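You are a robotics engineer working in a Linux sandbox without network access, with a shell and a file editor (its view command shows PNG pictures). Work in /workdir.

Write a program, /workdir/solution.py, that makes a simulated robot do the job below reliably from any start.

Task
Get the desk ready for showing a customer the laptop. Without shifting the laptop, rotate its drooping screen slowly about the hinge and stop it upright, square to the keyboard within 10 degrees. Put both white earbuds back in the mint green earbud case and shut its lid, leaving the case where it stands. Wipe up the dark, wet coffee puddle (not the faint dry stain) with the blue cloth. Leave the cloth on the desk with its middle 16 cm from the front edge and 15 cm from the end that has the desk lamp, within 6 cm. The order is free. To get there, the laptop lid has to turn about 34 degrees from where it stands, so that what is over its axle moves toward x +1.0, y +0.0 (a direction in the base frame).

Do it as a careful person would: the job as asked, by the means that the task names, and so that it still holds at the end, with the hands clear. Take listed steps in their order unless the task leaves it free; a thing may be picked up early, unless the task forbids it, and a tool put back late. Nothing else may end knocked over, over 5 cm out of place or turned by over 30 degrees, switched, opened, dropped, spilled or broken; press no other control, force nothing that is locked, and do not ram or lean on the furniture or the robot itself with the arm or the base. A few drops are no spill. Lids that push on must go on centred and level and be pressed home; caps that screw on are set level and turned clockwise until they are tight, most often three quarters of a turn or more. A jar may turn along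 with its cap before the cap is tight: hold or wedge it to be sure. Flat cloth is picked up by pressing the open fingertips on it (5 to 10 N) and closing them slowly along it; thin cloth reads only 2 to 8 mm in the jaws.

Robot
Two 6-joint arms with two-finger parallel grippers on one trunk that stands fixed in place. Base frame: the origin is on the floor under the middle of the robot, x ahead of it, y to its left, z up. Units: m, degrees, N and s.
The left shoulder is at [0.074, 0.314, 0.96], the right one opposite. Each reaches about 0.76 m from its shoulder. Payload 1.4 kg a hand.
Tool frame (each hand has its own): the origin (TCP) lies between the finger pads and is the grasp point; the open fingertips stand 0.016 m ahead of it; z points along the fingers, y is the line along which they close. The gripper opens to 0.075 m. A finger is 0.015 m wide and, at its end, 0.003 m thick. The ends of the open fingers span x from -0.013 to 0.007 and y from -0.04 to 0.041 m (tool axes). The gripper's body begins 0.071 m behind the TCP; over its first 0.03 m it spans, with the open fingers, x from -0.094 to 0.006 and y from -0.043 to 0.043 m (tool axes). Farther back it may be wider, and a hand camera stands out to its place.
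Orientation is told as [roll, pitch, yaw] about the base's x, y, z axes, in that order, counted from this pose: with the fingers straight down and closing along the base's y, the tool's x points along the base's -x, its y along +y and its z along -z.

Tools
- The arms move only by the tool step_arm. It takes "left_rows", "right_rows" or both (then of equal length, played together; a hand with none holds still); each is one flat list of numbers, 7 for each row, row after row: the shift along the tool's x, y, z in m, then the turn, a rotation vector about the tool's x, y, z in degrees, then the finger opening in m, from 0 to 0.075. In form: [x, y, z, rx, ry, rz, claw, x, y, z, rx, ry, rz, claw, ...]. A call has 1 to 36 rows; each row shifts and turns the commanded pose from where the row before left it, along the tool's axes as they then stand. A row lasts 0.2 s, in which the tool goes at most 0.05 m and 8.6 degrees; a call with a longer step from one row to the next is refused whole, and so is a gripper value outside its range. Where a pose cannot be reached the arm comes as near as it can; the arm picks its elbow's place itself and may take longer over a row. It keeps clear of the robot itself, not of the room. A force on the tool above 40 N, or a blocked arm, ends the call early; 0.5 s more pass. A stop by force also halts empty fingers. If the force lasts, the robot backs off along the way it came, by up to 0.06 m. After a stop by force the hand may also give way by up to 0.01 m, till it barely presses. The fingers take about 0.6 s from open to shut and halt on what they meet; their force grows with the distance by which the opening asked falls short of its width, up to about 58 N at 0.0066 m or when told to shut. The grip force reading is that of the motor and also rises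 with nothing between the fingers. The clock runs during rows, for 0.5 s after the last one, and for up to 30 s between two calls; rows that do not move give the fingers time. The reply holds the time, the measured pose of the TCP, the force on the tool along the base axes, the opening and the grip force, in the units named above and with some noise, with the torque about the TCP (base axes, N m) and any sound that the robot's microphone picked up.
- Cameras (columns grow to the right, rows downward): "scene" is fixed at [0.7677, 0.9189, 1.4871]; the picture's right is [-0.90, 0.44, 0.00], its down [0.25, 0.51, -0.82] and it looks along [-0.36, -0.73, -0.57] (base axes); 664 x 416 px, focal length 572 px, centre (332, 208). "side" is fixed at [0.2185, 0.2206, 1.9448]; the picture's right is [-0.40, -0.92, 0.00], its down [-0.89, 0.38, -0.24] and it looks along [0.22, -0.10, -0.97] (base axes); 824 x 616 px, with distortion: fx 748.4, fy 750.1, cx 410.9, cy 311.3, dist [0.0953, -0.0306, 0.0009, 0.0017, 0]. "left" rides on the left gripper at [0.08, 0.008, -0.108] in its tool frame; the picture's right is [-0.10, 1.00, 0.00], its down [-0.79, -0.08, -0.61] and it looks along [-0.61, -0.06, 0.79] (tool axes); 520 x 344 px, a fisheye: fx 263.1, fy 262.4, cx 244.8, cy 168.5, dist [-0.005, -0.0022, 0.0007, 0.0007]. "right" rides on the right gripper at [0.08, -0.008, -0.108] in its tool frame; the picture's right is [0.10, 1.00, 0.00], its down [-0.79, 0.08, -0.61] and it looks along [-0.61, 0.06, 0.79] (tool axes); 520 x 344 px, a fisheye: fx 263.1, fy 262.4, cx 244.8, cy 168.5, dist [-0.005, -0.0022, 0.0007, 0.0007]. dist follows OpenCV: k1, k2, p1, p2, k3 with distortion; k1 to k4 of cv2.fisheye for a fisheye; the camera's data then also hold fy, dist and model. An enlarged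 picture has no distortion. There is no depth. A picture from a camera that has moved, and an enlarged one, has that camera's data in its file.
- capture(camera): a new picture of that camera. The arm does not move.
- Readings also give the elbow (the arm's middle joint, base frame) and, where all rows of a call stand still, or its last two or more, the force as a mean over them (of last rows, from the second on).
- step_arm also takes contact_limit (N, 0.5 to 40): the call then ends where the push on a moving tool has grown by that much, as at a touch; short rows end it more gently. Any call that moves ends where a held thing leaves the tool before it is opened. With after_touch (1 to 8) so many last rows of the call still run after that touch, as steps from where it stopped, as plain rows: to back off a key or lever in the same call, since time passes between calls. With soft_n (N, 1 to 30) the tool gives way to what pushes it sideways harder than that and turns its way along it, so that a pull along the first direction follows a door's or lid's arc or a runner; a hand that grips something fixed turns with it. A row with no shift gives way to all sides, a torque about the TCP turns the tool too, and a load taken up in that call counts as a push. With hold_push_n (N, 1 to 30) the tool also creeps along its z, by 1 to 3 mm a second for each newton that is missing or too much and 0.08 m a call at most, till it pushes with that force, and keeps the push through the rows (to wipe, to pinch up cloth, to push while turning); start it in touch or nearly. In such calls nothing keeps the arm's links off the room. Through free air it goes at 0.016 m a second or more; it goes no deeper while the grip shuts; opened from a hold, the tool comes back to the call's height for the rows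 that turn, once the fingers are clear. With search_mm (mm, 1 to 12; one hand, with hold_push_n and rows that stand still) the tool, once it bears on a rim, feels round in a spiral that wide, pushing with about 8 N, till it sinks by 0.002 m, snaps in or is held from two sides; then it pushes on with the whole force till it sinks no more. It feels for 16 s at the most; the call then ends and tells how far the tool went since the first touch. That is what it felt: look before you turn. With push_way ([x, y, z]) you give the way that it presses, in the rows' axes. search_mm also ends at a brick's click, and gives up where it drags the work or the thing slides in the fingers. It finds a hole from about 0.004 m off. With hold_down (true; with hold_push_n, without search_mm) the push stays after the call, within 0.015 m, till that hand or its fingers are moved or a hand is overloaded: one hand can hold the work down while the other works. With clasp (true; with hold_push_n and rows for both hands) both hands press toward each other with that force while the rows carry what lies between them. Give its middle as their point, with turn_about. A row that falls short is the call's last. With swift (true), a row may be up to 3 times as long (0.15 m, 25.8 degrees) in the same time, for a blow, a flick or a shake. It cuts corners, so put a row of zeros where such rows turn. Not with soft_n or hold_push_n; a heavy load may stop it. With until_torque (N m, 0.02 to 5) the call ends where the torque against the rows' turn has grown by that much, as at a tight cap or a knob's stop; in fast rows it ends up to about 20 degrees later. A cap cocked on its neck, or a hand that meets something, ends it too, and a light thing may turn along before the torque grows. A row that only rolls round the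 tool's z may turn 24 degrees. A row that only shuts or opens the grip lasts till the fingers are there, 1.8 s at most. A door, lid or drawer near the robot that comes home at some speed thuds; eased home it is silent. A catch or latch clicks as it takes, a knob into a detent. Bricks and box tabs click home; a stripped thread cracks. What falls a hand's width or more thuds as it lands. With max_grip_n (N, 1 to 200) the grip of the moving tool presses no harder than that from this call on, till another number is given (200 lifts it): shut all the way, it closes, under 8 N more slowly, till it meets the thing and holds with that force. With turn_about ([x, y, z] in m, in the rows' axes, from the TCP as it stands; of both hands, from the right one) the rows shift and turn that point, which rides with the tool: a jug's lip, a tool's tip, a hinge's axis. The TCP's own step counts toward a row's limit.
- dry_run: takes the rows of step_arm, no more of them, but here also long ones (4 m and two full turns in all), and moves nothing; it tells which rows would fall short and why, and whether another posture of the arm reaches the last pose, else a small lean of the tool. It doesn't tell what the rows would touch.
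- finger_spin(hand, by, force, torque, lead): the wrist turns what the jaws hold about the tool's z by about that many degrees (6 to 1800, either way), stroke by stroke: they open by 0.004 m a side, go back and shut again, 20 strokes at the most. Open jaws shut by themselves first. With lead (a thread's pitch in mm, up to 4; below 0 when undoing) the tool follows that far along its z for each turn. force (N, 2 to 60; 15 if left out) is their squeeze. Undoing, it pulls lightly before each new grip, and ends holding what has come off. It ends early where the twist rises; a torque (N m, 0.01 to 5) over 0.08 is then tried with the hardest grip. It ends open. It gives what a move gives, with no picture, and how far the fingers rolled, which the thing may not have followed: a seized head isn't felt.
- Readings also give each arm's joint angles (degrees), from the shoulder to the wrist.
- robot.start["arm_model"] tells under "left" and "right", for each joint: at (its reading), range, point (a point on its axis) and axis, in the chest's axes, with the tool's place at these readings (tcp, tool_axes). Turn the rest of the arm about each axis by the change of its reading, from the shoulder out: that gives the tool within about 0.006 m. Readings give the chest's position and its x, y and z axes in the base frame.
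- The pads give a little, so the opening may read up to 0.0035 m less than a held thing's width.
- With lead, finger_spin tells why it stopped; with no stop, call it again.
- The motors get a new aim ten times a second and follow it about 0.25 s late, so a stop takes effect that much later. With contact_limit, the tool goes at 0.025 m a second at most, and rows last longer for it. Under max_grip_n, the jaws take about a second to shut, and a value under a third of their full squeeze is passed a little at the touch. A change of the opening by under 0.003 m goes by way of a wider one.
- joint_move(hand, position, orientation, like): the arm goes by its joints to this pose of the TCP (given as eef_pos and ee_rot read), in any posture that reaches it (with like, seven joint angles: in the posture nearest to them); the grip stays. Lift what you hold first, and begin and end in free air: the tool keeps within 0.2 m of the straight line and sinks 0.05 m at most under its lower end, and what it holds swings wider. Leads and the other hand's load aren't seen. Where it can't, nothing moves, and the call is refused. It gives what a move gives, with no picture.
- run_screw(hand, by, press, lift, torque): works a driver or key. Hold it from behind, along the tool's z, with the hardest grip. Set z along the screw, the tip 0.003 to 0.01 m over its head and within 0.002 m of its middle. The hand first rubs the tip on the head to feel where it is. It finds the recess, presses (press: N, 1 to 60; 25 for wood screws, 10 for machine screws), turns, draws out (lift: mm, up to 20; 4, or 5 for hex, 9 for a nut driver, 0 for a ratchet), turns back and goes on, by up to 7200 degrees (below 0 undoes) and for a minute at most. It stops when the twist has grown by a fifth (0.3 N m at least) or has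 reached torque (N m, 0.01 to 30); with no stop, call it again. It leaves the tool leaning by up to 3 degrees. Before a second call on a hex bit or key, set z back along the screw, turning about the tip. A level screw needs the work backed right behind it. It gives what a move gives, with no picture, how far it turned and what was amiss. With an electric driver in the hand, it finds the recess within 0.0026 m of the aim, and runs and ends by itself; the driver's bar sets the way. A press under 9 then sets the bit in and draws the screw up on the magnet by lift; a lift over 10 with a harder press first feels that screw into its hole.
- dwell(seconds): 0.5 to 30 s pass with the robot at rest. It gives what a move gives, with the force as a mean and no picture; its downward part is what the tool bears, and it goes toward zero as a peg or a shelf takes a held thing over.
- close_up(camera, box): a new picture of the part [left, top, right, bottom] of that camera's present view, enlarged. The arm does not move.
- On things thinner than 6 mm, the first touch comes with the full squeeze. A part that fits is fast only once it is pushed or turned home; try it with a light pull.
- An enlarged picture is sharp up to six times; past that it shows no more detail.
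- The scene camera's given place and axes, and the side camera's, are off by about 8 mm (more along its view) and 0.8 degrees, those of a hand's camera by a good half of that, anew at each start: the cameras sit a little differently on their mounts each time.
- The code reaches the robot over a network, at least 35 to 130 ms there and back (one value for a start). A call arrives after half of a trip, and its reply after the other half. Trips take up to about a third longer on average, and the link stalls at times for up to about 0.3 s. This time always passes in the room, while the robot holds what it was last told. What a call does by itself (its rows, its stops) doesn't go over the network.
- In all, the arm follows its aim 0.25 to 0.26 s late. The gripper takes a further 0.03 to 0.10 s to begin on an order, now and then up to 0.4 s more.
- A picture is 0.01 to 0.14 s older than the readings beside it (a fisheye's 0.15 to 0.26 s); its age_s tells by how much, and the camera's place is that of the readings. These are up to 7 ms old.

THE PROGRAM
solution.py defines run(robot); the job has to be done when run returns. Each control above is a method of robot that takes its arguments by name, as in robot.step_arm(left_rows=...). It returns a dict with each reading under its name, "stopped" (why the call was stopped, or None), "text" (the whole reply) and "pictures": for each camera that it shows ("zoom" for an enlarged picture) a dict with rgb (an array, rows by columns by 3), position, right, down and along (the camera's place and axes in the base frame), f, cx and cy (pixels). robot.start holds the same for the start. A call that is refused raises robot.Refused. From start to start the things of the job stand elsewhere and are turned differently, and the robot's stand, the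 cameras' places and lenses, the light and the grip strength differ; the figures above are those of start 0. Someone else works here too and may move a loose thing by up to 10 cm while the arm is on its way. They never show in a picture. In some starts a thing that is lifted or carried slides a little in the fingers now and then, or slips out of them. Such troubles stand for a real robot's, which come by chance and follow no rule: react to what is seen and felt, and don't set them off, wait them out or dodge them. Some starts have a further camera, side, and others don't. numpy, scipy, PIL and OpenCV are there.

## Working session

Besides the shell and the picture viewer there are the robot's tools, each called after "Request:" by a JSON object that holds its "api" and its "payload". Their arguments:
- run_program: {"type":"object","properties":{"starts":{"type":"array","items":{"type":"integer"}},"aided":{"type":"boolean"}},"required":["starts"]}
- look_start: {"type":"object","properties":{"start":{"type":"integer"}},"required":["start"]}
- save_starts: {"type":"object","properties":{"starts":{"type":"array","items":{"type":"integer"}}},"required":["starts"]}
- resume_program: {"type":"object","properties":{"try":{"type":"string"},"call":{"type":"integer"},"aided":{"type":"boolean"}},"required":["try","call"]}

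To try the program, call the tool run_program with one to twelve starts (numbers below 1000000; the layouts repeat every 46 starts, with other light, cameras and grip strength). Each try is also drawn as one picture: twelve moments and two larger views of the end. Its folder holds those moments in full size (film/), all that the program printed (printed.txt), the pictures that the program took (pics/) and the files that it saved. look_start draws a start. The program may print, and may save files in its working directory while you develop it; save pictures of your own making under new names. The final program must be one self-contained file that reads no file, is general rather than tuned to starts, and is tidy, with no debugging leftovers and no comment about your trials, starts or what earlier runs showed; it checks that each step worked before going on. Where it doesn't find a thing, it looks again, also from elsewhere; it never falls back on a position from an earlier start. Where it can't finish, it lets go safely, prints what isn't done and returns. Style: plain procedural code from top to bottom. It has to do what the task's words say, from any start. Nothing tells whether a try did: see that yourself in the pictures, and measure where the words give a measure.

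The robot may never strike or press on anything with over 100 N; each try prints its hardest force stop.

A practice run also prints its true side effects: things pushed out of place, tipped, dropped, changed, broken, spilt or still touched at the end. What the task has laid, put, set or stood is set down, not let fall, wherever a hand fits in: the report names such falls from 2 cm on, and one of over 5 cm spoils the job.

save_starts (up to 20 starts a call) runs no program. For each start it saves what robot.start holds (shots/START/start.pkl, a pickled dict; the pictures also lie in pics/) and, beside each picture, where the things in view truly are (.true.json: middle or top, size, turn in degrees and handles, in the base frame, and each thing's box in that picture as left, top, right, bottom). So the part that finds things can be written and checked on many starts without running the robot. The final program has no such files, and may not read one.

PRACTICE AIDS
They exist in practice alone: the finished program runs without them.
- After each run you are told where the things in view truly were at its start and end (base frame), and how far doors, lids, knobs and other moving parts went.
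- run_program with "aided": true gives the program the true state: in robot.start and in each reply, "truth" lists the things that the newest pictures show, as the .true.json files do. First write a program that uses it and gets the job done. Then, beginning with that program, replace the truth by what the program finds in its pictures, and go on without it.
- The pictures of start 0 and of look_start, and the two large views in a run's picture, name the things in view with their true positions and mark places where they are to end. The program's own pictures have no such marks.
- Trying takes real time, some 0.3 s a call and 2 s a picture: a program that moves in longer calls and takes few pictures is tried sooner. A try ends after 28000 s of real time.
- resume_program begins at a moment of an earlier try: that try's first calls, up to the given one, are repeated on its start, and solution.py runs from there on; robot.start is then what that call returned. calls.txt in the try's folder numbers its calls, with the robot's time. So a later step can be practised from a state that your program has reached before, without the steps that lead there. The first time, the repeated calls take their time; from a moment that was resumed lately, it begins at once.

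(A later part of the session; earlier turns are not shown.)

```bash
cd /workdir; cat src/40_sight.py src/50_find.py | tail -n +331
```

```text
def case_misfit(pose, view, outline):
    """How far, in mm, the pixels of an outline lie from that of the case. The pose holds its x, y, z and yaw,
    the lid's angle, and the errors of the camera's pitch and roll."""
    middle, axes = pose[:3], turn(0, pose[5]) @ turn(1, pose[6]) @ turn(2, pose[3])
    normals = heading(np.arange(0, 360, 6))[:, :2].T
    bodies = (TUB_SHAPE, LUG_SHAPE, LID_SHAPE @ turn(1, pose[4]).T + [TUB_TO_HINGE, 0, 0])
    outside = [(outline @ normals - (project(view, middle + body @ axes.T) @ normals).max(0)).max(1) for body in bodies]
    return (np.min(outside, 0) - 0.8) * 1000 * np.linalg.norm(middle - view["position"]) / view["f"] + 0.3


def find_mint(view):
    """Where on the desk the largest mint green patch lies."""
    points = desk_points(0.002, TUB_RIM_Z) - 0.06 * heading(world["desk"]["yaw"])
    *colour, clear = sample(view, points)
    mint = ndimage.binary_closing(is_mint(*colour) & clear & (colour[0] > 0.8), iterations=3)
    for blob in blobs(ndimage.binary_opening(ndimage.binary_fill_holes(mint), iterations=2), 150):
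        return points[blob].mean(0)
    return None


def mint_outline(view, near):
    """The pixels round what is mint green near a place that nothing hides, and their share of all its outline."""
    level, red, blue, _ = np.moveaxis(cv2.GaussianBlur(view["layers"], (0, 0), 0.6), -1, 0)
    millimetre = view["f"] / np.linalg.norm(near - view["position"]) / 1000
    region, hull = np.zeros((2,) + level.shape, np.uint8)
    cover(region, view, near + 0.012 * UP + 0.085 * heading(np.arange(0, 360, 20)) @ view["axes"].T)
    gap = np.ones((int(2 * millimetre + 1) | 1,) * 2)
    parts = blobs(cv2.morphologyEx(region * is_mint(level, red, blue), cv2.MORPH_CLOSE, gap), 60 * millimetre ** 2)
    if not parts:
        return np.zeros((0, 2)), 0.0
    cv2.fillConvexPoly(hull, cv2.convexHull(np.argwhere(sum(parts))[:, ::-1].astype(np.int32)), 1)
    mask = cv2.morphologyEx(hull * (np.any(parts, 0) | (view["rgb"][..., 1] > 235)), cv2.MORPH_CLOSE, gap)
    outline = np.vstack(cv2.findContours(mask, cv2.RETR_EXTERNAL, cv2.CHAIN_APPROX_NONE)[0])[:, 0]
    clear = cv2.erode(view["clear"], np.ones((int(3 * millimetre + 2) | 1,) * 2), borderValue=0)[outline[:, 1], outline[:, 0]] > 0
    return outline[clear][::clear.sum() // 120 + 1], clear.mean()


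def find_case(view, known=None, angles=(LID_OPEN,)):
    """The case's pose from its outline. A hand's camera also tells how high it lies for that hand."""
    near = known["at"] if known else find_mint(view)
    outline, share = ([], 0) if near is None else mint_outline(view, near)
    if share < (0.35 if known else 0.6):
        return None
    size, eye = np.array([0.001, 0.001, 0.001, 2, 2, 2, 2]), view["position"]
    hold = np.array([0, 0, 150, 0, 0.2, 0.7, 0.7] if view["camera"] in HANDS else [0, 0, 3000, 0, 0.15, 5, 5])

    def fit_from(pose, angle, lenient):
        def errors(d):
            off = case_misfit(pose + d * size, view, outline)
            return np.append(off / (1 + (off / 0.8) ** 2) ** lenient, hold * (pose + d * size - [0, 0, TUB_RIM_Z, 0, angle, 0, 0]))
        fit = least_squares(errors, np.zeros(7), max_nfev=30)
        return fit.cost, pose + fit.x * size, angle

    starts = [(known["at"], known["yaw"], angle) for angle in angles] if known else []
    for yaw, angle in itertools.product([known["yaw"]] if known else range(0, 360, 45), angles):
        middle = 0.45 * (TUB_TO_HINGE * heading(yaw) + lid_axes(yaw, angle) @ LID_SHAPE.mean(0)) - 0.003 * UP
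        starts.append((on_level(eye, eye + rays(view, outline).mean(0), TUB_RIM_Z + middle[2]) - middle, yaw, angle))
    fits = [fit_from(np.array([*place, yaw, angle, 0, 0]), angle, 0.25) for place, yaw, angle in starts]
    pose = fit_from(*min(fits, key=lambda fit: fit[0] + 0.1 * fit[2])[1:], 0.47)[1]
    misfit = np.percentile(np.abs(case_misfit(pose, view, outline)), 70)
    if misfit > 1.0 + np.linalg.norm(near - eye) or abs(pose[2] - TUB_RIM_Z) > 0.02:
        return None
    return dict(at=pose[:3], yaw=pose[3], angle=pose[4], misfit=misfit, share=share)


def bud_axis(head, yaw):
    """Points along an earbud from its head to the end of its stem."""
    return head[..., None, :] + np.linspace(0, 0.019, 5)[:, None] * heading(yaw)[..., None, :]


def bud_contrast(view, centres, yaws):
    """For each place of the head and way of the stem: how much brighter an earbud would be than its surroundings."""
    sight = centres.mean(0) - view["position"]
    sight /= np.linalg.norm(sight)
    across = np.cross(sight, heading(yaws))
    across = (across / np.linalg.norm(across, axis=1, keepdims=True))[:, None]
    along, stem = np.cross(across, sight), heading(yaws)[:, None]
    angles = np.radians(np.arange(0, 360, 15))[:, None]
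    circle = np.cos(angles) * along + np.sin(angles) * across
    length = np.linspace(0.009, 0.019, 6)[:, None] * stem - 0.001 * UP
    parts = [0.0035 * circle[:, ::4], 0.002 * circle[:, 2::4], length, length + 0.006 * across, length - 0.006 * across,
             0.0088 * circle[:, 4:10], 0.0088 * circle[:, 9:15], 0.0088 * circle[:, 15:21],
             (BUD_STEM * stem + 0.006 * circle[:, [-4, -2, -1, 1, 2, 4]])]
    level, red, blue, clear = sample(view, centres[:, None, None] + np.concatenate(parts, 1))
    level = np.log(level + 0.03).reshape(len(centres), len(yaws), -1, 6)
    dim, level = np.sort(level[..., 0, :], -1)[..., :2].mean(-1), level.mean(-1)
    ground = np.sort(level[..., 3:], -1)
    contrast = 0.2 * (dim + level[..., 0] + level[..., 1]) + 0.4 * level[..., 2] - 0.5 * (ground[..., -1] + ground.mean(-1))
    contrast = np.minimum(contrast, 2.5 * (np.minimum(level[..., 2], dim) - ground[..., -2]))
    tint = np.sort((np.abs(red) + np.abs(blue)) * ~(is_brown(red, blue, 0.2) & (red + blue < 0)), -1)[..., -10]
    patchy = ground[..., -1] - ground[..., 0]
    return contrast - 2 * np.maximum(tint - 0.13, 0) - np.maximum(patchy - 0.3, 0) - 2 * (~clear).mean(-1)


def bud_likeness(view, head, yaw):
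    """How well the picture round a place correlates with the shape of an earbud that lies there."""
    distance = np.linalg.norm(head - view["position"])
    sight, stem = (head - view["position"]) / distance, heading(yaw) * (BUD_STEM - 0.0025) - 0.001 * UP
    stem -= sight * (stem @ sight)
    length = np.linalg.norm(stem)
    a, b = grid(np.arange(-0.015, length + 0.012, 0.001), np.arange(-0.015, 0.0151, 0.001))
    outside = np.minimum(np.hypot(a, b) - 0.0058, np.hypot(a - np.clip(a, 0, length), b) - 0.0026)
    level, _, _, clear = sample(view, head + (a[:, None] * stem + b[:, None] * np.cross(sight, stem)) / length)
    used = clear & (outside < 0.009)
    shape = np.tanh(-outside / (0.0006 + 0.5 * distance / view["f"]))
    trend = np.column_stack([np.ones_like(a), a, b])[used]
    both = np.column_stack([shape, np.log(level + 0.1)])[used]
    return np.corrcoef((both - trend @ np.linalg.lstsq(trend, both, rcond=None)[0]).T)[0, 1]


def find_buds(view, near=None, reach=0.15, z=BUD_Z):
    """The earbuds that lie on the desk, the plainest first."""
    span = np.arange(-reach, reach, 0.0015)
    points = desk_points(0.0015, z) if near is None else level_points(near, 0, span, span, z)
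    level, red, blue, clear = sample(view, points)
    light = np.log(level + 0.03)
    spot = cv2.GaussianBlur(light, (0, 0), 2) - cv2.medianBlur(np.uint8(np.clip(light * 50 + 180, 0, 255)), 25) / 50 + 3.6
    spot *= clear & (cv2.GaussianBlur(np.abs(red) + np.abs(blue), (0, 0), 2) < 0.16)
    peaks = (spot == ndimage.maximum_filter(spot, 7)) & (spot > 0.3)
    buds = []
    for head in points[peaks][np.argsort(-spot[peaks])][:60]:
        yaw = 0
        for size, yaws in ((0.0015, np.arange(0, 360, 15)), (0.0004, np.arange(-12, 13, 3))):
            centres = head + np.stack(grid(np.arange(-3, 4) * size, np.arange(-3, 4) * size, [0]), -1)
            contrast = bud_contrast(view, centres, yaw + yaws)
            i, j = np.unravel_index(contrast.argmax(), contrast.shape)
            head, yaw = centres[i], yaw + yaws[j]
            if contrast.max() < 0.2:
                break
        if contrast.max() > 0.3:
            buds.append(dict(at=head, yaw=yaw, contrast=contrast.max(), likeness=bud_likeness(view, head, yaw)))
    buds.sort(key=lambda bud: -bud["likeness"])
    return [bud for i, bud in enumerate(buds) if bud["likeness"] > 0.6
            and all(apart(bud["at"], other["at"]) > 0.011 for other in buds[:i])]


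def bud_outline(sight, yaws):
    """For each way of the stem: points round an earbud, the head's first, their normals, and which of them show."""
    R = turn(2, yaws)
    stem = R[:, None, :, 0]
    across = unit(np.cross(sight, stem))
    along = np.cross(across, unit(sight))
    angles = np.radians(np.arange(0, 360, 15))[:, None]
    circle = np.cos(angles) * along + np.sin(angles) * across
    bulge = circle @ R * BUD_HEAD
    extent = np.linalg.norm(bulge, 1.8, axis=-1)
    head = np.sign(bulge) * np.abs(bulge / extent[..., None]) ** 0.8 * BUD_HEAD @ R.transpose(0, 2, 1)
    normals, lengths = circle[:, [6] * 5 + [18] * 5 + [-4, -2, 0, 2, 4]], np.linspace(0.009, 0.0182, 5)
    axis = np.r_[lengths, lengths, [lengths[-1]] * 5][:, None] * stem - 0.003 * UP
    rod = axis + 0.0025 * normals
    from_axis = np.linalg.norm(np.cross(head[:, :, None] - axis[:, None, :5], unit(sight)), axis=-1).min(-1)
    outside = (rod @ circle.transpose(0, 2, 1) - extent[:, None]).max(-1)
    shown = np.hstack([(from_axis > 0.0036) & (np.cos(angles.T) < 0.9), outside > 0.0008])
    return np.hstack([head, rod]), np.hstack([circle, normals]), shown


def bud_edges(view, light, centres, yaws, width, dark):
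    """For each place of the head and way of the stem: how much of an earbud's outline shows as an edge (0 to 1).
    Where it is darker than its ground, an edge counts for the given share."""
    middle = centres.mean(0)
    edge, outward, shown = bud_outline(middle - view["position"], yaws)
    scale = np.linalg.norm(middle - view["position"]) / np.linalg.norm(centres - view["position"], axis=1)
    sides = []
    for offset in (-width, width):
        shape = (project(view, middle + edge + offset * outward) - project(view, middle)).reshape(-1, 2)
        pixels = (project(view, centres)[:, None] + scale[:, None, None] * shape).astype(np.float32)
        sides.append(cv2.remap(light, pixels, None, cv2.INTER_LINEAR).reshape(len(centres), len(yaws), -1))
    step = np.nan_to_num(sides[0] - sides[1], nan=0.04)
    score = np.tanh(step / 0.15) * np.where(step < 0, -dark, 1) + 0.05 * step.clip(0, 1)
    return (score * shown).sum(-1) / shown.sum(-1)


def trace_buds(view, near, reach, yaws=np.arange(0, 360, 10), dark=0.4, in_case=False):
    """The earbuds near a place, the plainest first, by their outline, which shows even in the hand's shadow.
    On the desk they stand out by being lighter, in the case by being less green."""
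    red, green = np.moveaxis(np.log(cv2.GaussianBlur(view["rgb"][..., :2].astype(np.float32), (0, 0), 1.2) + 6), -1, 0)
    light = np.where(view["clear"] > 0, 2 * (red - green) if in_case else red, np.nan)
    span, found = np.arange(-reach, reach, 0.001), []
    centres = level_points(near, 0, span, span, near[2])
    edges = bud_edges(view, light, centres.reshape(-1, 3), yaws, 0.0016, dark).reshape(len(span), len(span), -1)
    peaks = np.argwhere(edges == ndimage.maximum_filter(edges, 3))
    for i, j, k in peaks[np.argsort(-edges[tuple(peaks.T)])[:25]]:
        around = centres[i, j] + np.stack(grid(np.arange(-6, 7) * 0.0003, np.arange(-6, 7) * 0.0003, [0]), -1)
        turns = yaws[k] + np.arange(-6, 7, 2)
        fine = bud_edges(view, light, around, turns, 0.0008, dark)
        i, j = np.unravel_index(fine.argmax(), fine.shape)
        greenness = -sample(view, bud_axis(around[i], turns[j]))[1].mean()
        found.append(dict(at=around[i], yaw=turns[j], edges=fine.max() - in_case * max(greenness - 0.06, 0)))
    found.sort(key=lambda bud: -bud["edges"])
    return [bud for i, bud in enumerate(found) if all(apart(bud["at"], other["at"]) > 0.008 for other in found[:i])]


def range_bud(view, bud, planes):
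    """The middle of an earbud's head. How far off it is follows from its size, and from planes in which it should
    lie, each given by a point, a normal and the doubt along it."""
    sight = bud["at"] - view["position"]
    for span in (0.0016, 0.0009):
        edge, outward, shown = (a[0, :24] for a in bud_outline(sight, [bud["yaw"]]))
        steps = np.arange(-span, span, 0.00003)
        level, _, _, clear = sample(view, view["position"] + sight + edge + steps[:, None, None] * outward)
        slope = np.abs(ndimage.gaussian_filter1d(level, 6, 0, order=1)) / (level.mean(0) + 0.05)
        used = shown & clear.all(0) & (slope.max(0) > 0.004)
        plane = outward[[0, 6]]
        terms = np.column_stack([outward @ plane.T, (edge * outward).sum(1) / 0.006])[used]
        off = 1000 * steps[slope.argmax(0)][used]
        fit = least_squares(lambda x: np.append(terms @ x - off, 0.1 * x), np.zeros(3), loss="cauchy", f_scale=0.2)
        sight = (sight + fit.x[:2] @ plane / 1000) / (1 + fit.x[2] / 6)
    sharp = np.sum(np.abs(fit.fun[:-3]) < 0.3)
    planes = planes + [(view["position"] + sight, unit(sight), 0.0028 * max(16 / (sharp + 1), 1) ** 2)]
    rate, way = np.array([(sight @ normal / doubt, (point - view["position"]) @ normal / doubt) for point, normal, doubt in planes]).T
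    return view["position"] + sight * (rate @ way) / (rate @ rate)


def is_display(level, red, blue):
    return (red < -0.5) & (blue < -0.85 * red) & (level > 0.35)


def display_misfit(pose, view, outline):
    """By how many pixels some lines of sight miss the display's edge. The pose holds the hinge's x, y and yaw,
    the lid's angle, and the errors of the camera's pitch and roll."""
    corners = at_height(pose[:2], HINGE_Z) + DISPLAY @ lid_axes(pose[2], pose[3]).T - view["position"]
    normals = np.cross(corners, np.roll(corners, -1, 0))
    normals *= -np.sign(normals @ corners.mean(0))[:, None] / np.linalg.norm(normals, axis=1, keepdims=True)
    error = Rotation.from_rotvec(turn(2, pose[2]) @ [pose[4], pose[5], 0], degrees=True)
    return (error.apply(outline) @ normals.T).max(1) * view["f"]


def find_laptop(view):
    """The laptop's hinge and the angle of its lid, from the outline of the lit display."""
    level, red, blue, clear = np.moveaxis(view["layers"], -1, 0)
    lit = ndimage.binary_fill_holes(is_display(level, red, blue) & (clear > 0))
    for core in blobs(ndimage.binary_opening(lit, iterations=6), 1200)[:1]:
        blob = ndimage.binary_dilation(core, iterations=8, mask=ndimage.binary_opening(lit))
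        pixels = cv2.findContours(blob.astype(np.uint8), cv2.RETR_EXTERNAL, cv2.CHAIN_APPROX_NONE)[0][0][::2, 0]
        sights = rays(view, pixels)
        flat = sights @ view["axes"]
        flat = (flat[:, :2] / flat[:, 2:] * view["f"]).astype(np.float32)
        hull = cv2.convexHull(flat)
        inset = np.array([cv2.pointPolygonTest(hull, (float(u), float(v)), True) for u, v in flat])
        free = cv2.erode(clear, np.ones((7, 7)), borderValue=0)[pixels[:, 1], pixels[:, 0]] > 0
        outline, fits = sights[free & (inset < 2.5)], []
        middle = on_level(view["position"], view["position"] + sights.mean(0), HINGE_Z + 0.085)
        for twist, angle in itertools.product((-25, 0, 25), (55, 90)):
            yaw = world["desk"]["yaw"] + twist
            guess = np.array([*(middle - lid_axes(yaw, angle) @ DISPLAY.mean(0))[:2], yaw, angle, 0, 0])
            fits.append(least_squares(lambda x: np.append(display_misfit(x, view, outline) + 0.5, 0.7 * x[4:]), guess,
                                      x_scale=[0.005, 0.005, 1, 1, 1, 1], loss="cauchy", f_scale=1.0, max_nfev=60))
        fit = min(fits, key=lambda fit: fit.cost)
        if free.mean() > 0.8 and (np.abs(fit.fun[:-2]) < 1.5).sum() > 0.45 * len(pixels):
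            return dict(at=at_height(fit.x[:2], HINGE_Z), yaw=fit.x[2], angle=fit.x[3])
    return None
```

```bash
cd /workdir; cat src/60_laptop.py src/70_buds.py
```

```text
# ---------------------------------------------------------------- getting ready, and looking round

def get_ready(robot):
    """Draw both hands back, learn where their cameras sit, and find the desk."""
    now.update(robot.start)
    lenses.update(robot.start["pictures"])
    for hand in HANDS:
        p, R = aim[hand] = sent[hand] = measured(hand)
        jaws[hand] = OPEN
        lens = lenses[hand]
        camera_in_hand[hand] = (R.T @ (lens["position"] - p), R.T @ lens_axes(lens))
    views = [read_picture(camera, picture) for camera, picture in lenses.items()]
    for hand in HANDS:
        travel(robot, hand, *posture(hand, bearing(aim[hand][0] - SHOULDER[hand]), 0.24, 0.96, 15))
        views.append(capture(robot, hand))
        mount[hand] = find_mount(hand, [view for view in views if view["camera"] == hand])
    views += [capture(robot, camera) for camera in fixed_cameras()]
    desk = find_desk(views)
    for hand, swing in (("right", -30), ("right", 30), ("left", -30), ("right", -70)):
        if desk is None:
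            travel(robot, hand, *posture(hand, swing, 0.26, 0.98, 10))
            views.append(capture(robot, hand))
            desk = find_desk(views)
    if desk is None:
        raise Trouble("the desk's edges are not to be seen")
    world["desk"] = desk


def fixed_cameras():
    return [camera for camera in ("side", "scene") if camera in lenses]


def on_desk(inward, leftward):
    """The point at given distances from the front edge and from the lamp's end."""
    return world["desk"]["at"] + turn(2, world["desk"]["yaw"]) @ [inward, leftward, 0]


def nearest_first(point):
    return sorted(HANDS, key=lambda hand: apart(point, SHOULDER[hand]))


def look_round(robot, near=None):
    """Views of the desk, one after the other: from the fixed cameras, then from the hands held over it."""
    for hand in HANDS:
        park(robot, hand)
    for camera in fixed_cameras():
        yield capture(robot, camera)
    places = [on_desk(x, y) for y in (0.3, 0.46, 0.14, 0.62) for x in (0.08, 0.28)]
    for place in places if near is None else [near] + sorted(places, key=lambda place: apart(place, near)):
        for hand in nearest_first(place):
            if hand not in holding and overlook(robot, hand, place, 0.2):
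                yield capture(robot, hand)
                break


def search(robot, finder, what, near=None):
    for view in look_round(robot, near):
        found = finder(view)
        if found is not None:
            return found
    raise Trouble(what + " is not to be seen")


def locate_cloth(robot, near=None):
    """Note where the cloth lies, and return how far that is to be trusted: the more of its rim was in sight the
    better, and a fixed camera more than a hand's. The more views it takes, the less has to do."""
    most = 0
    for further, view in enumerate(look_round(robot, near), 1 - len(fixed_cameras())):
        cloth, share = find_cloth(view)
        trust = share * (0.75 if view["camera"] in HANDS else 1)
        if trust > most:
            most, world["cloth"] = trust, cloth
        if most > (0.97 if further < 0 else 0.72 - 0.05 * further):
            return most
    raise Trouble("the cloth is not to be seen")


def find_cloth_and_puddle(robot):
    world["puddle"] = search(robot, find_puddle, "the puddle")
    locate_cloth(robot)


# ---------------------------------------------------------------- the laptop

def look_at_laptop(robot):
    for hand, swing in (("left", 0), ("left", -20), ("left", 25), ("right", 35), ("right", 10), ("right", -20)):
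        make_room(robot, hand)
        travel(robot, hand, *posture(hand, world["desk"]["yaw"] + swing, 0.24, 0.99, 50), OPEN, room=0.05)
        laptop = find_laptop(capture(robot, hand))
        if laptop is not None:
            return laptop
    raise Trouble("the laptop's display is not to be seen")


def turn_screen(robot, start, goal):
    """Set the open fingers astride the lid's top edge and lead it slowly round the hinge with one fingertip."""
    hinge, yaw = world["laptop"]["at"], world["laptop"]["yaw"]
    way, lever, plans = np.sign(goal - start), 0.163, []
    side, slant, tilt, across = grid([1, -1], np.arange(-10, 51, 5), np.arange(-40, 41, 10), np.arange(-0.06, 0.061, 0.03))
    R = turn(2, yaw) @ turn(1, -slant) @ attitude(90 * side, tilt)
    to_tcp = across[:, None] * heading(yaw + 90) - apply(R, TIP + way * side[:, None] * [0, OPEN / 2, 0])
    arc = lambda angles: hinge - lever * lid_axes(yaw, angles)[..., 0]
    entry = start - way * np.degrees(0.03 / lever)
    above = arc(entry) - 0.06 * lid_axes(yaw, start)[:, 0]
    cost = ((slant - max(90 - start, 15 * way)) / 12) ** 2 + (tilt / 20) ** 2 + (across / 0.04) ** 2
    for hand in HANDS:
        points = np.array([above, arc(goal) + 0.05 * UP, arc(goal + 7 * way), arc(entry)])[:, None] + to_tcp
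        plans.append((*best_pose(hand, points, R, cost, OPEN, ("screen",)), hand))
    cost, k, hand = min(plans)
    if not np.isfinite(cost):
        raise Trouble("neither hand reaches the laptop's lid")
    R, to_tcp = R[k], to_tcp[k]
    make_room(robot, hand)
    travel(robot, hand, above + to_tcp, R, OPEN, room=0.04)
    slide(robot, hand, arc(entry) + to_tcp, R, step=0.008)
    angles = np.linspace(entry, goal, int(abs(goal - entry) / 0.8) + 2)
    follow(robot, hand, arc(angles) + to_tcp, [R] * len(angles))
    angle = goal
    for _ in range(4):
        p, axes = measured(hand)
        tip = p + axes @ (TIP + way * side[k] * np.array([0, OPEN / 2, 0])) - hinge
        short = goal - np.degrees(np.arctan2(tip[2], -tip @ heading(yaw)))
        if way * short < 1 or abs(angle + short - goal) > 16:
            break
        angle += short
        slide(robot, hand, arc(angle) + to_tcp, R, step=0.002)
    world["laptop"]["angle"] = goal
    slide(robot, hand, arc(goal - 7 * way) + to_tcp, R, step=0.006)
    shift(robot, hand, 0.055 * UP)


def raise_screen(robot):
    laptop = world["laptop"] = look_at_laptop(robot)
    goal = 88.5
    for _ in range(4):
        if abs(laptop["angle"] - 90) < 5.5:
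            return
        turn_screen(robot, laptop["angle"] + goal - 90, goal)
        laptop["angle"] = look_at_laptop(robot)["angle"]
        goal += np.clip(0.4 * (90 - laptop["angle"]), -4, 4)
    if abs(laptop["angle"] - 90) > 8:
        raise Trouble("the screen stands at %.0f degrees" % laptop["angle"])


# ---------------------------------------------------------------- the earbuds and their case

BEFORE_LID = np.array([-0.018, 0.0, 0.028])  # in the case's axes: where a first look is safe from the open lid


def realign(known, seen):
    """Take over a closer look at a thing. Unless it has been moved, its neighbours were off by as much."""
    offset = (seen["at"] - known["at"]) * [1, 1, 0]
    stayed = np.linalg.norm(offset) < 0.04 and abs(wrap(seen["yaw"] - known["yaw"])) < 20
    for thing in [world["case"]] + world["buds"]:
        thing["at"] = thing["at"] + stayed * offset
    known.update(seen)
    return stayed


def rough_case(view):
    """The case as well as a view tells it: its pose, or else only its place."""
    case, place = find_case(view, angles=(LID_OPEN, 0)), find_mint(view)
    if case is None and place is not None:
        return dict(at=place, yaw=0.0, angle=LID_OPEN)
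    return case


def see_case(robot, hand, angles=(LID_OPEN,)):
    """Measure the case through a hand's camera. Returns the view if the case is still about where it was."""
    known = world["case"]
    view = close_up(robot, hand, known["at"] + 0.012 * UP, 0.07)
    case = view and find_case(view, known, angles)
    if not case:
        shift(robot, hand, 0.03 * UP)
        view = capture(robot, hand)
        case = find_case(view, known, angles) or find_case(view, None, angles)
    if not case:
        raise Trouble("the case is no longer where it was")
    return view if realign(known, case) else None


def inspect_case(robot, angles=(LID_OPEN,)):
    """A view of the case from close above; it is looked for anew if it has been moved."""
    for _ in range(4):
        place, lid_side = world["case"]["at"], heading(world["case"]["yaw"]) * (world["case"]["angle"] > 45)
        try:
            for height, hand in itertools.product((0.08, 0.14), nearest_first(place)):
                if overlook(robot, hand, place, height, lid_side):
                    view = see_case(robot, hand, angles)
                    if view:
                        return view
                    break
        except Trouble:
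            world["case"] = search(robot, rough_case, "the case", place)
    raise Trouble("the case cannot be made out")


def look_into_case(robot):
    """Note where earbuds lie in the case. One that was put there and does not show is still reckoned with."""
    view, case = inspect_case(robot), world["case"]
    seen = [bud for bud in trace_buds(view, case["at"] - 0.0055 * UP, 0.019, in_case=True) if bud["edges"] > 0.78][:2]
    world["seen in case"] = len(seen)
    if len(seen) >= len(world["packed"]):
        world["packed"] = [(bud_axis(bud["at"], bud["yaw"]) - case["at"]) * [1, 1, 0] @ turn(2, case["yaw"]) for bud in seen]
    return seen


def grip_point(R):
    """Where, in tool axes, the head of an earbud lies between the pads when the fingertips rest on the desk."""
    z = (BUD_Z - DESK_Z - tip_depth(R, 0.011) - 0.001 * R[..., 2, 0]) / R[..., 2, 2]
    return np.stack(np.broadcast_arrays(0.001, 0.0, z), -1)


def plan_grasp(hand, index):
    """The cost and tool axes of the best way to set the fingers astride an earbud's head, along its stem."""
    bud = world["buds"][index]
    flip, askew, tilt, lean = grid([0, 180], np.arange(-45, 46, 15), np.arange(-30, 43, 6), np.arange(-24, 25, 6))
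    R = attitude(bud["yaw"] + flip + askew, tilt, lean)
    p = at_height(bud["at"], BUD_Z) - apply(R, grip_point(R))
    cost = (askew / 20) ** 2 + ((tilt - 10) / 20) ** 2 + (lean / 9) ** 2
    cost, k = best_pose(hand, np.array([p + 0.03 * UP, p]), R, cost, BUD_OPENING, ("desk", index))
    return cost, R[k]


def plan_drop(hand, head, stem):
    """The best way to bring a held earbud (head and stem in tool axes) into the case, clear of any other in it:
    its cost, the tool's axes, and the earbud's axis as seen from the case."""
    case = world["case"]
    sides = np.linspace(-0.009, 0.009, 7) if world["packed"] else [-0.007, 0.007]
    swing, tilt, lean, aside = grid(np.arange(-180, 180, 15), np.arange(-24, 43, 6), np.arange(-18, 19, 6), sides)
    R = attitude(case["yaw"] + swing, tilt, lean)
    way = apply(R, stem)
    yaw = bearing(way) - case["yaw"]
    axis = bud_axis(aside[:, None] * heading(yaw + 90) - 0.009 * heading(yaw), yaw)
    cost = (way[:, 2] / 0.3) ** 2 + ((tilt - 10) / 25) ** 2 + (lean / 12) ** 2 + (swing / 130) ** 4 + (aside / 0.007) ** 2
    for other in world["packed"]:
        radii = np.array([0.006, 0.004, 0.003, 0.003, 0.003])
        gap = (np.linalg.norm(axis[:, :, None] - other, axis=-1) - radii - radii[:, None]).min((1, 2))
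        cost += (np.maximum(0.005 - gap, 0) / 0.002) ** 2
    p = case["at"] + axis[:, 0] @ turn(2, case["yaw"]).T + 0.003 * UP - apply(R, head)
    cost, k = best_pose(hand, np.array([p + 0.025 * UP, p + turn(2, case["yaw"]) @ BEFORE_LID, p]), R, cost, 0.02, ("tub",))
    return cost, R[k], axis[k]


def see_bud(robot, hand, reach):
    """Measure the first earbud from above through a hand's camera. Returns whether it still lies about as it did."""
    known = world["buds"][0]
    view = close_up(robot, hand, known["at"], reach + 0.02)
    found = trace_buds(view, known["at"], reach) if view else []
    found = [bud for bud in found if bud["edges"] > max(0.83, found[0]["edges"] - 0.12)]
    if not found:
        raise Trouble("no earbud lies where one was seen")
    bud = min(found, key=lambda bud: apart(bud["at"], known["at"]))
    return realign(known, dict(bud, at=range_bud(view, bud, [(known["at"], UP, 0.008)])))


def see_bud_between_fingers(robot, hand):
    """Measure the first earbud once more, while the fingertips rest on the desk beside it."""
    known, (p, R) = world["buds"][0], measured(hand)
    view = close_up(robot, hand, known["at"], 0.035)
    head_level = p + (BUD_Z - DESK_Z - tip_depth(R, now[hand + "_gripper_width"])) * UP
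    for bud in trace_buds(view, known["at"], 0.016, np.array([known["yaw"]]), dark=1.0)[:1] if view else []:
        if bud["edges"] > 0.82:
            known["at"] = range_bud(view, bud, [(head_level, UP, 0.0013), (known["at"], unit(known["at"] - view["position"]), 0.003)])


def pick_bud(robot, hand):
    """Home in on the first earbud, feel the desk beside it, and take it by its head.
    Returns its head and the way of its stem in tool axes."""
    bud = world["buds"][0]
    make_room(robot, hand)
    world["doubtful"].append(bud["at"])
    for _ in range(3):
        cost, R = plan_grasp(hand, 0)
        if not np.isfinite(cost):
            raise Trouble("the %s hand cannot get at an earbud" % hand)
        hovers = bud["at"] - R @ grip_point(R) + np.array([[0.07], [0.055], [0.04], [0.03]]) * UP
        travel(robot, hand, hovers[np.argmax(solve_joints(hand, hovers, R)[1] > 0)], R, BUD_OPENING, room=0.04)
        if see_bud(robot, hand, 0.045):
            break
    world["doubtful"].pop()
    cost, better = plan_grasp(hand, 0)
    R = better if np.isfinite(cost) else R
    travel(robot, hand, bud["at"] + 0.028 * UP - R @ grip_point(R), R, step=0.02, room=0.015)
    if not see_bud(robot, hand, 0.025):
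        raise Trouble("an earbud was moved")
    p = bud["at"] - R @ grip_point(R)
    slide(robot, hand, p + 0.016 * UP, R, step=0.006)
    for attempt in range(4):
        p = touch_down(robot, hand, p, R, 4)
        see_bud_between_fingers(robot, hand)
        at, axes = measured(hand)
        miss = (bud["at"] - at - axes @ grip_point(axes)) * [1, 1, 0]
        across = miss @ axes[:, 1]
        if attempt == 3 or (abs(across) < 0.005 and np.linalg.norm(miss - across * axes[:, 1]) < 0.002):
            break
        slide(robot, hand, p + 0.008 * UP, R, step=0.006)
        p = p + 0.65 * miss
        slide(robot, hand, p + 0.008 * UP, R, step=0.004)
    width = set_jaws(robot, hand, 0.0, rows=6, max_grip_n=14)
    at, axes = measured(hand)
    del world["buds"][0]
    holding[hand] = (p, R)
    slide(robot, hand, p + 0.026 * UP, R, step=0.006)
    if not 0.007 < min(width, now[hand + "_gripper_width"]) < 0.0145:
        raise Trouble("an earbud was not caught by its head")
    return axes.T @ (bud["at"] - at) * [1, 0, 1], unit(axes.T @ heading(bud["yaw"]) * [1, 0.3, 1])


def drop_in_case(robot, hand, head, stem):
    """Carry the held earbud low over the desk, home in on the case, and let go inside its rim."""
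    case = world["case"]
    for _ in range(3):
        cost, R, axis = plan_drop(hand, head, stem)
        if not np.isfinite(cost):
            break
        target = lambda: case["at"] + turn(2, case["yaw"]) @ axis[0] + 0.003 * UP - R @ head
        travel(robot, hand, target() + turn(2, case["yaw"]) @ BEFORE_LID, R, step=0.02, room=0.03)
        if not see_case(robot, hand):
            continue
        slide(robot, hand, target() + 0.025 * UP, R, step=0.006)
        if not see_case(robot, hand):
            continue
        slide(robot, hand, target() + 0.008 * UP, R, step=0.004)
        settle(robot, hand)
        slide(robot, hand, target(), R, step=0.003)
        settle(robot, hand)
        if now[hand + "_gripper_width"] < 0.003:
            raise Trouble("an earbud slipped out of the fingers")
        set_jaws(robot, hand, 0.018)
        del holding[hand]
        world["packed"].append(axis)
        shift(robot, hand, 0.06 * UP, step=0.008)
        return
    raise Trouble("the earbud cannot be brought into the case")


def hand_over(robot, hand, head):
    """Lay the held earbud on a free spot of the desk that both arms reach."""
    spots = desk_points(0.02).reshape(-1, 3)
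    taken = np.vstack([world["puddle"][::20], world["cloth"][::20]] + [bud["at"] for bud in world["buds"]])
    room = np.linalg.norm((spots[:, None] - taken)[..., :2], axis=-1).min(1)
    inside = (spots - world["desk"]["at"]) @ heading(world["desk"]["yaw"])
    cost = np.max([np.linalg.norm((spots - SHOULDER[h])[:, :2], axis=1) for h in HANDS], 0)
    cost[(room < 0.06) | (inside < 0.05) | (np.linalg.norm(spots - world["case"]["at"], axis=1) < 0.1)] = np.inf
    spot = spots[cost.argmin()]
    azimuth, tilt = grid(bearing(spot - SHOULDER[hand]) + np.arange(-90, 91, 10), np.arange(-10, 41, 5))
    R = attitude(azimuth, tilt)
    p = at_height(spot, BUD_Z + 0.002) - apply(R, head)
    other_way = bearing(spot - SHOULDER[HANDS[hand == "left"]])
    cost, k = best_pose(hand, p[None], R, (wrap(azimuth - other_way, 180) / 40) ** 2 + ((tilt - 15) / 20) ** 2, 0.032, ("desk",))
    if not np.isfinite(cost):
        raise Trouble("the earbud cannot be passed to the other hand")
    set_down(robot, hand, p[k], R[k])


def loose_buds(view):
    """The earbuds that a view plainly shows on the desk, or None. The case is noted from the same view."""
    world["case"] = find_case(view, world["case"]) or world["case"]
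    buds = [bud for bud in find_buds(view) if bud["likeness"] > 0.82 and bud["contrast"] > 0.45
            and apart(bud["at"], world["case"]["at"]) > 0.03 and min(apart(bud["at"], SHOULDER[h]) for h in HANDS) < 0.7
            and sum(apart(bud["at"], place) < 0.03 for place in world["doubtful"]) < (2 if bud["likeness"] > 0.9 else 1)]
    return buds[:2 - world["seen in case"]] or None


def pack_bud(robot):
    """Take the first earbud from the desk into the case, or to where the other hand can do that."""
    level = attitude(0, 10)
    grasp = {hand: plan_grasp(hand, 0)[0] for hand in HANDS}
    drop = {hand: plan_drop(hand, grip_point(level), level[0])[0] for hand in HANDS}
    hand = min(HANDS, key=lambda hand: grasp[hand] + min(drop[hand], 30))
    head, stem = pick_bud(robot, hand)
    if np.isfinite(plan_drop(hand, head, stem)[0]):
        drop_in_case(robot, hand, head, stem)
    else:
        hand_over(robot, hand, head)


def shut_lid(robot):
    """Sweep the closed fingertips up the back of the lid, over it and down, till it clicks home."""
    case = world["case"]
    path = np.array([(-0.015, 0.075), (-0.045, 0.064), (-0.045, 0.028), (-0.025, 0.032), (-0.012, 0.038), (0.0, 0.041),
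                     (0.012, 0.04), (0.024, 0.034), (0.031, 0.022), (0.034, 0.01)])
    tips = lambda: case["at"] + (TUB_TO_HINGE - path[:, :1]) * heading(case["yaw"]) + path[:, 1:] * UP
    R = attitude(*grid(case["yaw"] + np.arange(0, 360, 15), np.arange(-25, 43, 5), np.arange(-25, 26, 5)))
    fingers = hand_balls(0)[0]
    from_tip = placed(fingers, -apply(R, TIP), R)
    overhang = ((fingers[:, 3] - from_tip @ heading(case["yaw"])) * (np.abs(from_tip[..., 2] - 0.0165) < 0.0085)).max(-1)
    points = tips()[[2, 1, 0, 6, 9], None] - apply(R, TIP)
    cost = 400 * overhang + 4 * (1 + R[:, 2, 2])
    cost, k, hand = min((*best_pose(hand, points, R, cost, 0.0, ("lid", "tub"), 0.012), hand) for hand in HANDS)
    if not np.isfinite(cost):
        raise Trouble("neither hand can get at the lid of the case")
    R = R[k]
    make_room(robot, hand)
    travel(robot, hand, tips()[0] - R @ TIP, R, 0.0, room=0.03)
    if not see_case(robot, hand, (0, 40, LID_OPEN)):
        return
    points = tips() - R @ TIP
    for p in points[1:3]:
        slide(robot, hand, p, R, step=0.008)
    settle(robot, hand)
    for p in points[3:]:
        slide(robot, hand, p, R, step=0.004)
    slide(robot, hand, points[-1], R, step=0.003, rest=1, force=-3 * UP)
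    slide(robot, hand, points[-1] + 0.06 * UP, R, step=0.008)


def pack_buds(robot):
    """Go on till the case is seen to hold both earbuds, or both were put in and none is left on the desk."""
    reason = None
    look_into_case(robot)
    for _ in range(8):
        try:
            world["buds"] = search(robot, loose_buds, "a further earbud")
        except Trouble:
            if len(world["packed"]) < 2:
                raise
            return
        try:
            pack_bud(robot)
        except Trouble as trouble:
            reason = trouble
            let_go(robot)
        look_into_case(robot)
        if world["seen in case"] == 2:
            return
    raise Trouble("%d of 2 earbuds are seen in the case: %s" % (world["seen in case"], reason))


def pack_case(robot):
    world.update(packed=[], doubtful=[], buds=[])
    find_cloth_and_puddle(robot)
    world["case"] = search(robot, rough_case, "the case")
    pack_buds(robot)
    world["buds"] = []
    for _ in range(4):
        shut_lid(robot)
        inspect_case(robot, (0, 40, LID_OPEN))
        if world["case"]["angle"] < 4:
            return
    raise Trouble("the lid of the case stands open by %.0f degrees" % world["case"]["angle"])
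```

```bash
cd /workdir; cat src/80_cloth.py src/90_run.py; cat dev/build.sh
```

```text
# ---------------------------------------------------------------- the cloth and the puddle

CLOTH_GOAL = (0.16, 0.15)
DROPLET = 20  # points of 4 mm2
CARRY_Z, WAD_Z = DESK_Z + 0.17, DESK_Z + 0.02
WAD_SPINE, WAD_RADIUS, WAD_AHEAD = np.array([-0.04, 0, 0.04]), 0.05, 0.012


def plan_cloth_pose(hand, places, costs, opening, leans, sweep=None):
    """The cost and the pose of the best way to bring the fingertips straight down to one of some places. With sweep,
    they hold the cloth, whose middle is to come there and to move that far all round without meeting anything."""
    index, swing, tilt, lean = grid(range(len(places)), np.arange(-90, 91, 15), np.arange(-18, 43, 6), leans)
    place, cost = places[index.astype(int)], costs[index.astype(int)]
    outward = bearing(place - SHOULDER[hand])
    R = attitude(outward + swing, tilt, lean)
    p = place - apply(R, TIP)
    cost = cost + (swing / 45) ** 2 + ((tilt - 25) / 20) ** 2 + (lean / 10) ** 2
    if sweep is not None:
        p -= WAD_AHEAD * heading(outward + swing)
        wad, things = place[:, None] + heading(outward + swing)[:, None] * WAD_SPINE[:, None] + 0.01 * UP, obstacles()
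        for boxes, room, give in ((things.get("tub", []), 0.02, 0.007), (things.get("ring", []), 0.01, 0.01),
                                   ([BASE_PLATE, *things.get("laptop", [])], 0, 0.015)):
            cost += (np.maximum(sweep + room - gap_to_boxes(wad, WAD_RADIUS, boxes), 0) / give) ** 2
    around = [p + (sweep or 0) * heading(outward + a) for a in range(0, 360, 90)]
    points = np.array([p + 0.05 * UP, p * [1, 1, 0] + CARRY_Z * UP, *around])
    cost, k = best_pose(hand, points, R, cost, opening, ("desk",), 0.02 if sweep is None else 0.035, range(6 if sweep else 3))
    return cost, p[k], R[k]


def plan_pinch(hand):
    off = np.arange(0, 0.031, 0.005)
    middle = at_height(world["cloth"].mean(0), DESK_Z + 0.008)
    return plan_cloth_pose(hand, middle - off[:, None] * heading(bearing(middle - SHOULDER[hand])), (off / 0.015) ** 2, OPEN, [0])


def wipe_radius(wet):
    return np.clip(np.linalg.norm(wet - wet.mean(0), axis=1).max() + 0.01, 0.02, 0.035)


def plan_wipe(hand, wet):
    middle = at_height(wet.mean(0), WAD_Z)
    return plan_cloth_pose(hand, middle[None], np.zeros(1), 0.01, np.arange(-24, 25, 12), wipe_radius(wet))


def plan_laying(hand):
    """As near to the cloth's place as the hand gets, with room left round the case."""
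    inward, leftward = grid(np.arange(-0.02, 0.041, 0.02), np.r_[-0.035, -0.02:0.041:0.02, 0.1, 0.16])
    places = np.array([at_height(on_desk(CLOTH_GOAL[0] + x, CLOTH_GOAL[1] + y), WAD_Z) for x, y in zip(inward, leftward)])
    return plan_cloth_pose(hand, places, np.minimum(np.hypot(inward, leftward) / 0.015, 4 + 10 * leftward) ** 2, 0.06, [-12, 0, 12], 0)


def best_stroke(strokes, cost):
    """The cost and the way of the best among some shifts of the cloth, which must not sweep the case along."""
    if "case" in world:
        gap = np.linalg.norm((world["cloth"][::7] + strokes[:, None] - world["case"]["at"])[..., :2], axis=-1).min(1)
        cost = cost + (np.maximum(0.045 - gap, 0) / 0.006) ** 2
    return cost.min(), strokes[cost.argmin()]


def stroke_nearer(hand):
    """The shift that brings a far cloth within a hand's reach."""
    way = (world["cloth"].mean(0) - SHOULDER[hand]) * [1, 1, 0]
    slant, length = grid(np.arange(-30, 31, 10), np.arange(0.03, 0.121, 0.01))
    strokes = -length[:, None] * heading((bearing(way) + world["desk"]["yaw"]) / 2 + slant)
    beyond = np.maximum(np.linalg.norm(way + strokes, axis=1) - 0.645, 0)
    return best_stroke(strokes, (length / 0.06) ** 2 + (slant / 25) ** 2 + (beyond / 0.014) ** 2)


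def stroke_home():
    """The shift that brings the cloth to its place, as far as the robot's own base plate allows."""
    span = np.arange(-0.036, 0.037, 0.006)
    off = np.stack(grid(span, span, [0]), -1)
    places = on_desk(*CLOTH_GOAL) + off
    crowding = np.maximum(0.05 - np.linalg.norm(from_the_plate(places), axis=1), 0)
    cost = (np.linalg.norm(off, axis=1) / 0.015) ** 2 + (crowding / 0.012) ** 2
    return best_stroke((places - world["cloth"].mean(0)) * [1, 1, 0], cost)[1]


def plan_drag(hand, stroke, effort=0):
    """The cost and the pose of the best way to draw the cloth along under the closed fingertips.
    With more effort they stay farther from its rim."""
    middle = at_height(world["cloth"].mean(0), DESK_Z + 0.006)
    outward = bearing(middle - SHOULDER[hand])
    off, swing, tilt, lean = grid(np.arange(-0.04, 0.061, 0.005), np.arange(-90, 91, 15), np.arange(-20, 31, 10), np.arange(0, 61, 5))
    R = attitude(outward + swing, tilt, -np.sign(swing) * lean)
    p = middle - off[:, None] * heading(outward) - apply(R, TIP)
    cost = ((off + 0.3 * stroke @ heading(outward) + 0.015 * effort) / 0.015) ** 2 + (lean / 40) ** 2 + (tilt / 30) ** 2
    cost, k = best_pose(hand, np.array([p + stroke, p + 0.06 * UP, p]), R, cost, 0.0, ("desk",), 0.02)
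    return cost, p[k], R[k]


def come_over_cloth(robot, hand, plan, opening):
    """Hover over the cloth as a plan has it, and follow it if it has been moved. Returns the pose to come down to."""
    make_room(robot, hand)
    for _ in range(3):
        cost, p, R = plan()
        if not np.isfinite(cost):
            break
        travel(robot, hand, p + 0.06 * UP, R, opening, room=0.045)
        offset = find_cloth_shift(capture(robot, hand), world["cloth"])
        if offset is None:
            break
        world["cloth"] = world["cloth"] + 0.6 * offset
        if np.linalg.norm(offset) < 0.045:
            cost, there, axes = plan()
            same = np.isfinite(cost) and np.abs(axes - R).max() < 0.3
            return (there, axes) if same else (p, R)
    raise Trouble("the cloth is no longer where it was")


def drag_cloth(robot, hand, stroke, effort):
    p, R = come_over_cloth(robot, hand, lambda: plan_drag(hand, stroke, effort), 0.0)
    slide(robot, hand, p + 0.025 * UP, R, step=0.008)
    p = touch_down(robot, hand, p, R, 4 + effort)
    slide(robot, hand, p + stroke, R, step=0.006, rest=2, force=3 * unit(stroke) - (4 + effort) * UP)
    slide(robot, hand, p + stroke + 0.06 * UP, R, step=0.008)


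def pinch_cloth(robot, hand, newtons):
    """Press the open fingertips on the cloth, close them slowly, and lift it clear of the desk."""
    p, R = come_over_cloth(robot, hand, lambda: plan_pinch(hand), OPEN)
    slide(robot, hand, p + 0.015 * UP, R, step=0.008)
    p = touch_down(robot, hand, p, R, newtons)
    for opening in np.linspace(OPEN, 0, 6)[1:]:
        try:
            set_jaws(robot, hand, opening, rows=2, max_grip_n=200)
        except Slip:
            slide(robot, hand, p, R, step=0.003, force=-newtons * UP)
    holding[hand] = (p + 0.012 * UP, R)
    slide(robot, hand, at_height(p, CARRY_Z), R)
    check_cloth_held(hand)


def check_cloth_held(hand):
    if now[hand + "_gripper_width"] < 0.0015:
        raise Trouble("the cloth is not in the fingers")


def carry_cloth(robot, hand, p, R):
    travel(robot, hand, at_height(p, CARRY_Z), R, step=0.024, room=0.04)
    check_cloth_held(hand)


def wipe(robot, hand, wet, turns):
    """Press the gathered cloth on the wet place and rub it round in circles that widen and narrow again."""
    cost, p, R = plan_wipe(hand, wet)
    if not np.isfinite(cost):
        raise Trouble("the %s hand does not reach the coffee" % hand)
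    carry_cloth(robot, hand, p, R)
    slide(robot, hand, p + 0.015 * UP, R)
    p = touch_down(robot, hand, p, R, 7)
    angles = np.arange(20, 360 * turns + 1, 20)
    share = np.minimum(1, np.minimum(angles / 180, (360 * turns - angles) / 540))[:, None]
    points = p + wipe_radius(wet) * share * heading(angles)
    follow(robot, hand, points, [R] * len(angles), 3 * share * heading(angles + 90) - 7 * UP)
    slide(robot, hand, at_height(p, CARRY_Z), R)


def look_for_coffee(robot, view):
    """What is left of the puddle, from an enlarged picture where that takes in all of its place."""
    closer = close_up(robot, view["camera"], world["puddle"].mean(0), 0.11)
    wet = closer and find_wet(closer)
    return find_wet(view) if wet is None else wet


def wipe_up(robot, hand, wet):
    """Wipe till no coffee shows, with a look after each round."""
    for turns in (5, 3, 3, 3):
        wipe(robot, hand, wet, turns)
        _, p, R = plan_laying(hand)
        carry_cloth(robot, hand, off_the_plate(p), R)
        for camera in fixed_cameras():
            left = look_for_coffee(robot, capture(robot, camera))
            if left is not None:
                wet = left
                break
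        if not len(wet):
            return


def from_the_plate(points):
    """The level way to some points from the robot's own base plate."""
    middle, _, half = BASE_PLATE
    return (points - np.clip(points, middle - half, middle + half)) * [1, 1, 0]


def off_the_plate(p):
    """The nearest point at which the hanging cloth comes down clear of the plate."""
    away = from_the_plate(p)
    return p + unit(away) * max(0.085 - np.linalg.norm(away), 0)


def lay_cloth(robot, hand):
    cost, place, R = plan_laying(hand)
    if not np.isfinite(cost):
        raise Trouble("the %s hand does not reach the cloth's place" % hand)
    p = off_the_plate(place)
    carry_cloth(robot, hand, p, R)
    slide(robot, hand, p + 0.012 * UP, R, step=0.008)
    p = at_height(place, touch_down(robot, hand, p, R, 2)[2])
    slide(robot, hand, p, R, step=0.005, force=-2 * UP)
    set_jaws(robot, hand, 0.06, rows=4)
    del holding[hand]
    world["cloth"] = world["cloth"] + at_height(p, 0) - at_height(world["cloth"].mean(0), 0)
    slide(robot, hand, p + 0.1 * UP, R, step=0.008)


def use_cloth(robot, wet, effort):
    """Take the cloth, wipe what is wet and lay it in its place. If it lies too far off, pull it nearer instead;
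    if it only has a short way left to go, slide it there."""
    middle, plans = world["cloth"].mean(0), []
    for hand in HANDS:
        later = min(plan_wipe(hand, wet)[0] if len(wet) else 0, 200) + min(plan_laying(hand)[0], 40)
        plans.append((later + plan_pinch(hand)[0], hand, None))
        if not np.isfinite(plans[-1][0]) and apart(middle, SHOULDER[hand]) > 0.6:
            cost, stroke = stroke_nearer(hand)
            plans.append((later + 10 + cost + plan_drag(hand, stroke)[0], hand, stroke))
        if not len(wet) and apart(middle, on_desk(*CLOTH_GOAL)) < 0.1:
            plans += [(plan_drag(hand, share * stroke_home())[0] - 20 * share, hand, share * stroke_home()) for share in (1, 0.6)]
    cost, hand, stroke = min(plans, key=lambda plan: plan[0])
    if not np.isfinite(cost):
        raise Trouble("neither hand reaches the cloth")
    if stroke is not None:
        return drag_cloth(robot, hand, stroke, effort)
    pinch_cloth(robot, hand, 7 + effort)
    if len(wet) and np.isfinite(plan_wipe(hand, wet)[0]):
        wipe_up(robot, hand, wet)
    lay_cloth(robot, hand)


def still_wet(robot, wet):
    """What is left of the puddle, droplets aside. While its place is hidden, that is what was last seen."""
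    for view in look_round(robot, world["puddle"].mean(0)):
        left = look_for_coffee(robot, view)
        if left is not None:
            return left if len(left) > DROPLET else left[:0]
    return wet


def clean_desk(robot):
    find_cloth_and_puddle(robot)
    wet, reason, effort = world["puddle"], None, 0
    for tries in range(8):
        before = world["cloth"].mean(0)
        try:
            use_cloth(robot, wet, effort)
        except Trouble as trouble:
            reason = trouble
            let_go(robot)
        doubt = 1 - locate_cloth(robot, world["cloth"].mean(0))
        effort = min(effort + 1, 3) if apart(world["cloth"].mean(0), before) < 0.015 else 0
        wet = still_wet(robot, wet)
        off = apart(world["cloth"].mean(0), on_desk(*CLOTH_GOAL))
        good_enough = 0.055 if np.linalg.norm(stroke_home()) < 0.02 else min(0.03 + 0.004 * tries, 0.055)
        if not len(wet) and off < good_enough + 0.05 * doubt:
            return
    raise Trouble("%.0f cm2 of coffee show and the cloth lies %.0f cm off its place (%s)" % (0.04 * len(wet), 100 * off, reason))


# ---------------------------------------------------------------- the job

def clear_hands(robot):
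    let_go(robot)
    for hand in HANDS:
        park(robot, hand)


def attempt(robot, step, what):
    """Do a step and return whether it was finished; if not, tell what is not done."""
    try:
        step(robot)
        return True
    except (Trouble, robot.Refused) as trouble:
        print("Not done: %s (%s)." % (what, trouble))
        return False


def run(robot):
    if not attempt(robot, get_ready, "the whole job"):
        return
    for step, what in ((raise_screen, "setting the laptop's screen upright"),
                       (pack_case, "putting the earbuds away in their shut case"),
                       (clean_desk, "wiping up the puddle and putting the cloth by")):
        if not attempt(robot, step, what) and not attempt(robot, let_go, "letting go"):
            return
    attempt(robot, clear_hands, "taking the hands clear of the desk")
#!/bin/bash
# build.sh [exp file]: library + dev helpers + experiment, or the final program
cd /workdir
if [ -n "$1" ]; then cat src/*.py dev/devlib.py "$1" > solution.py; python3 dev/names.py; else cat src/*.py > solution.py; python3 dev/names.py all; fi
python3 -m py_compile solution.py && wc -l solution.py
```

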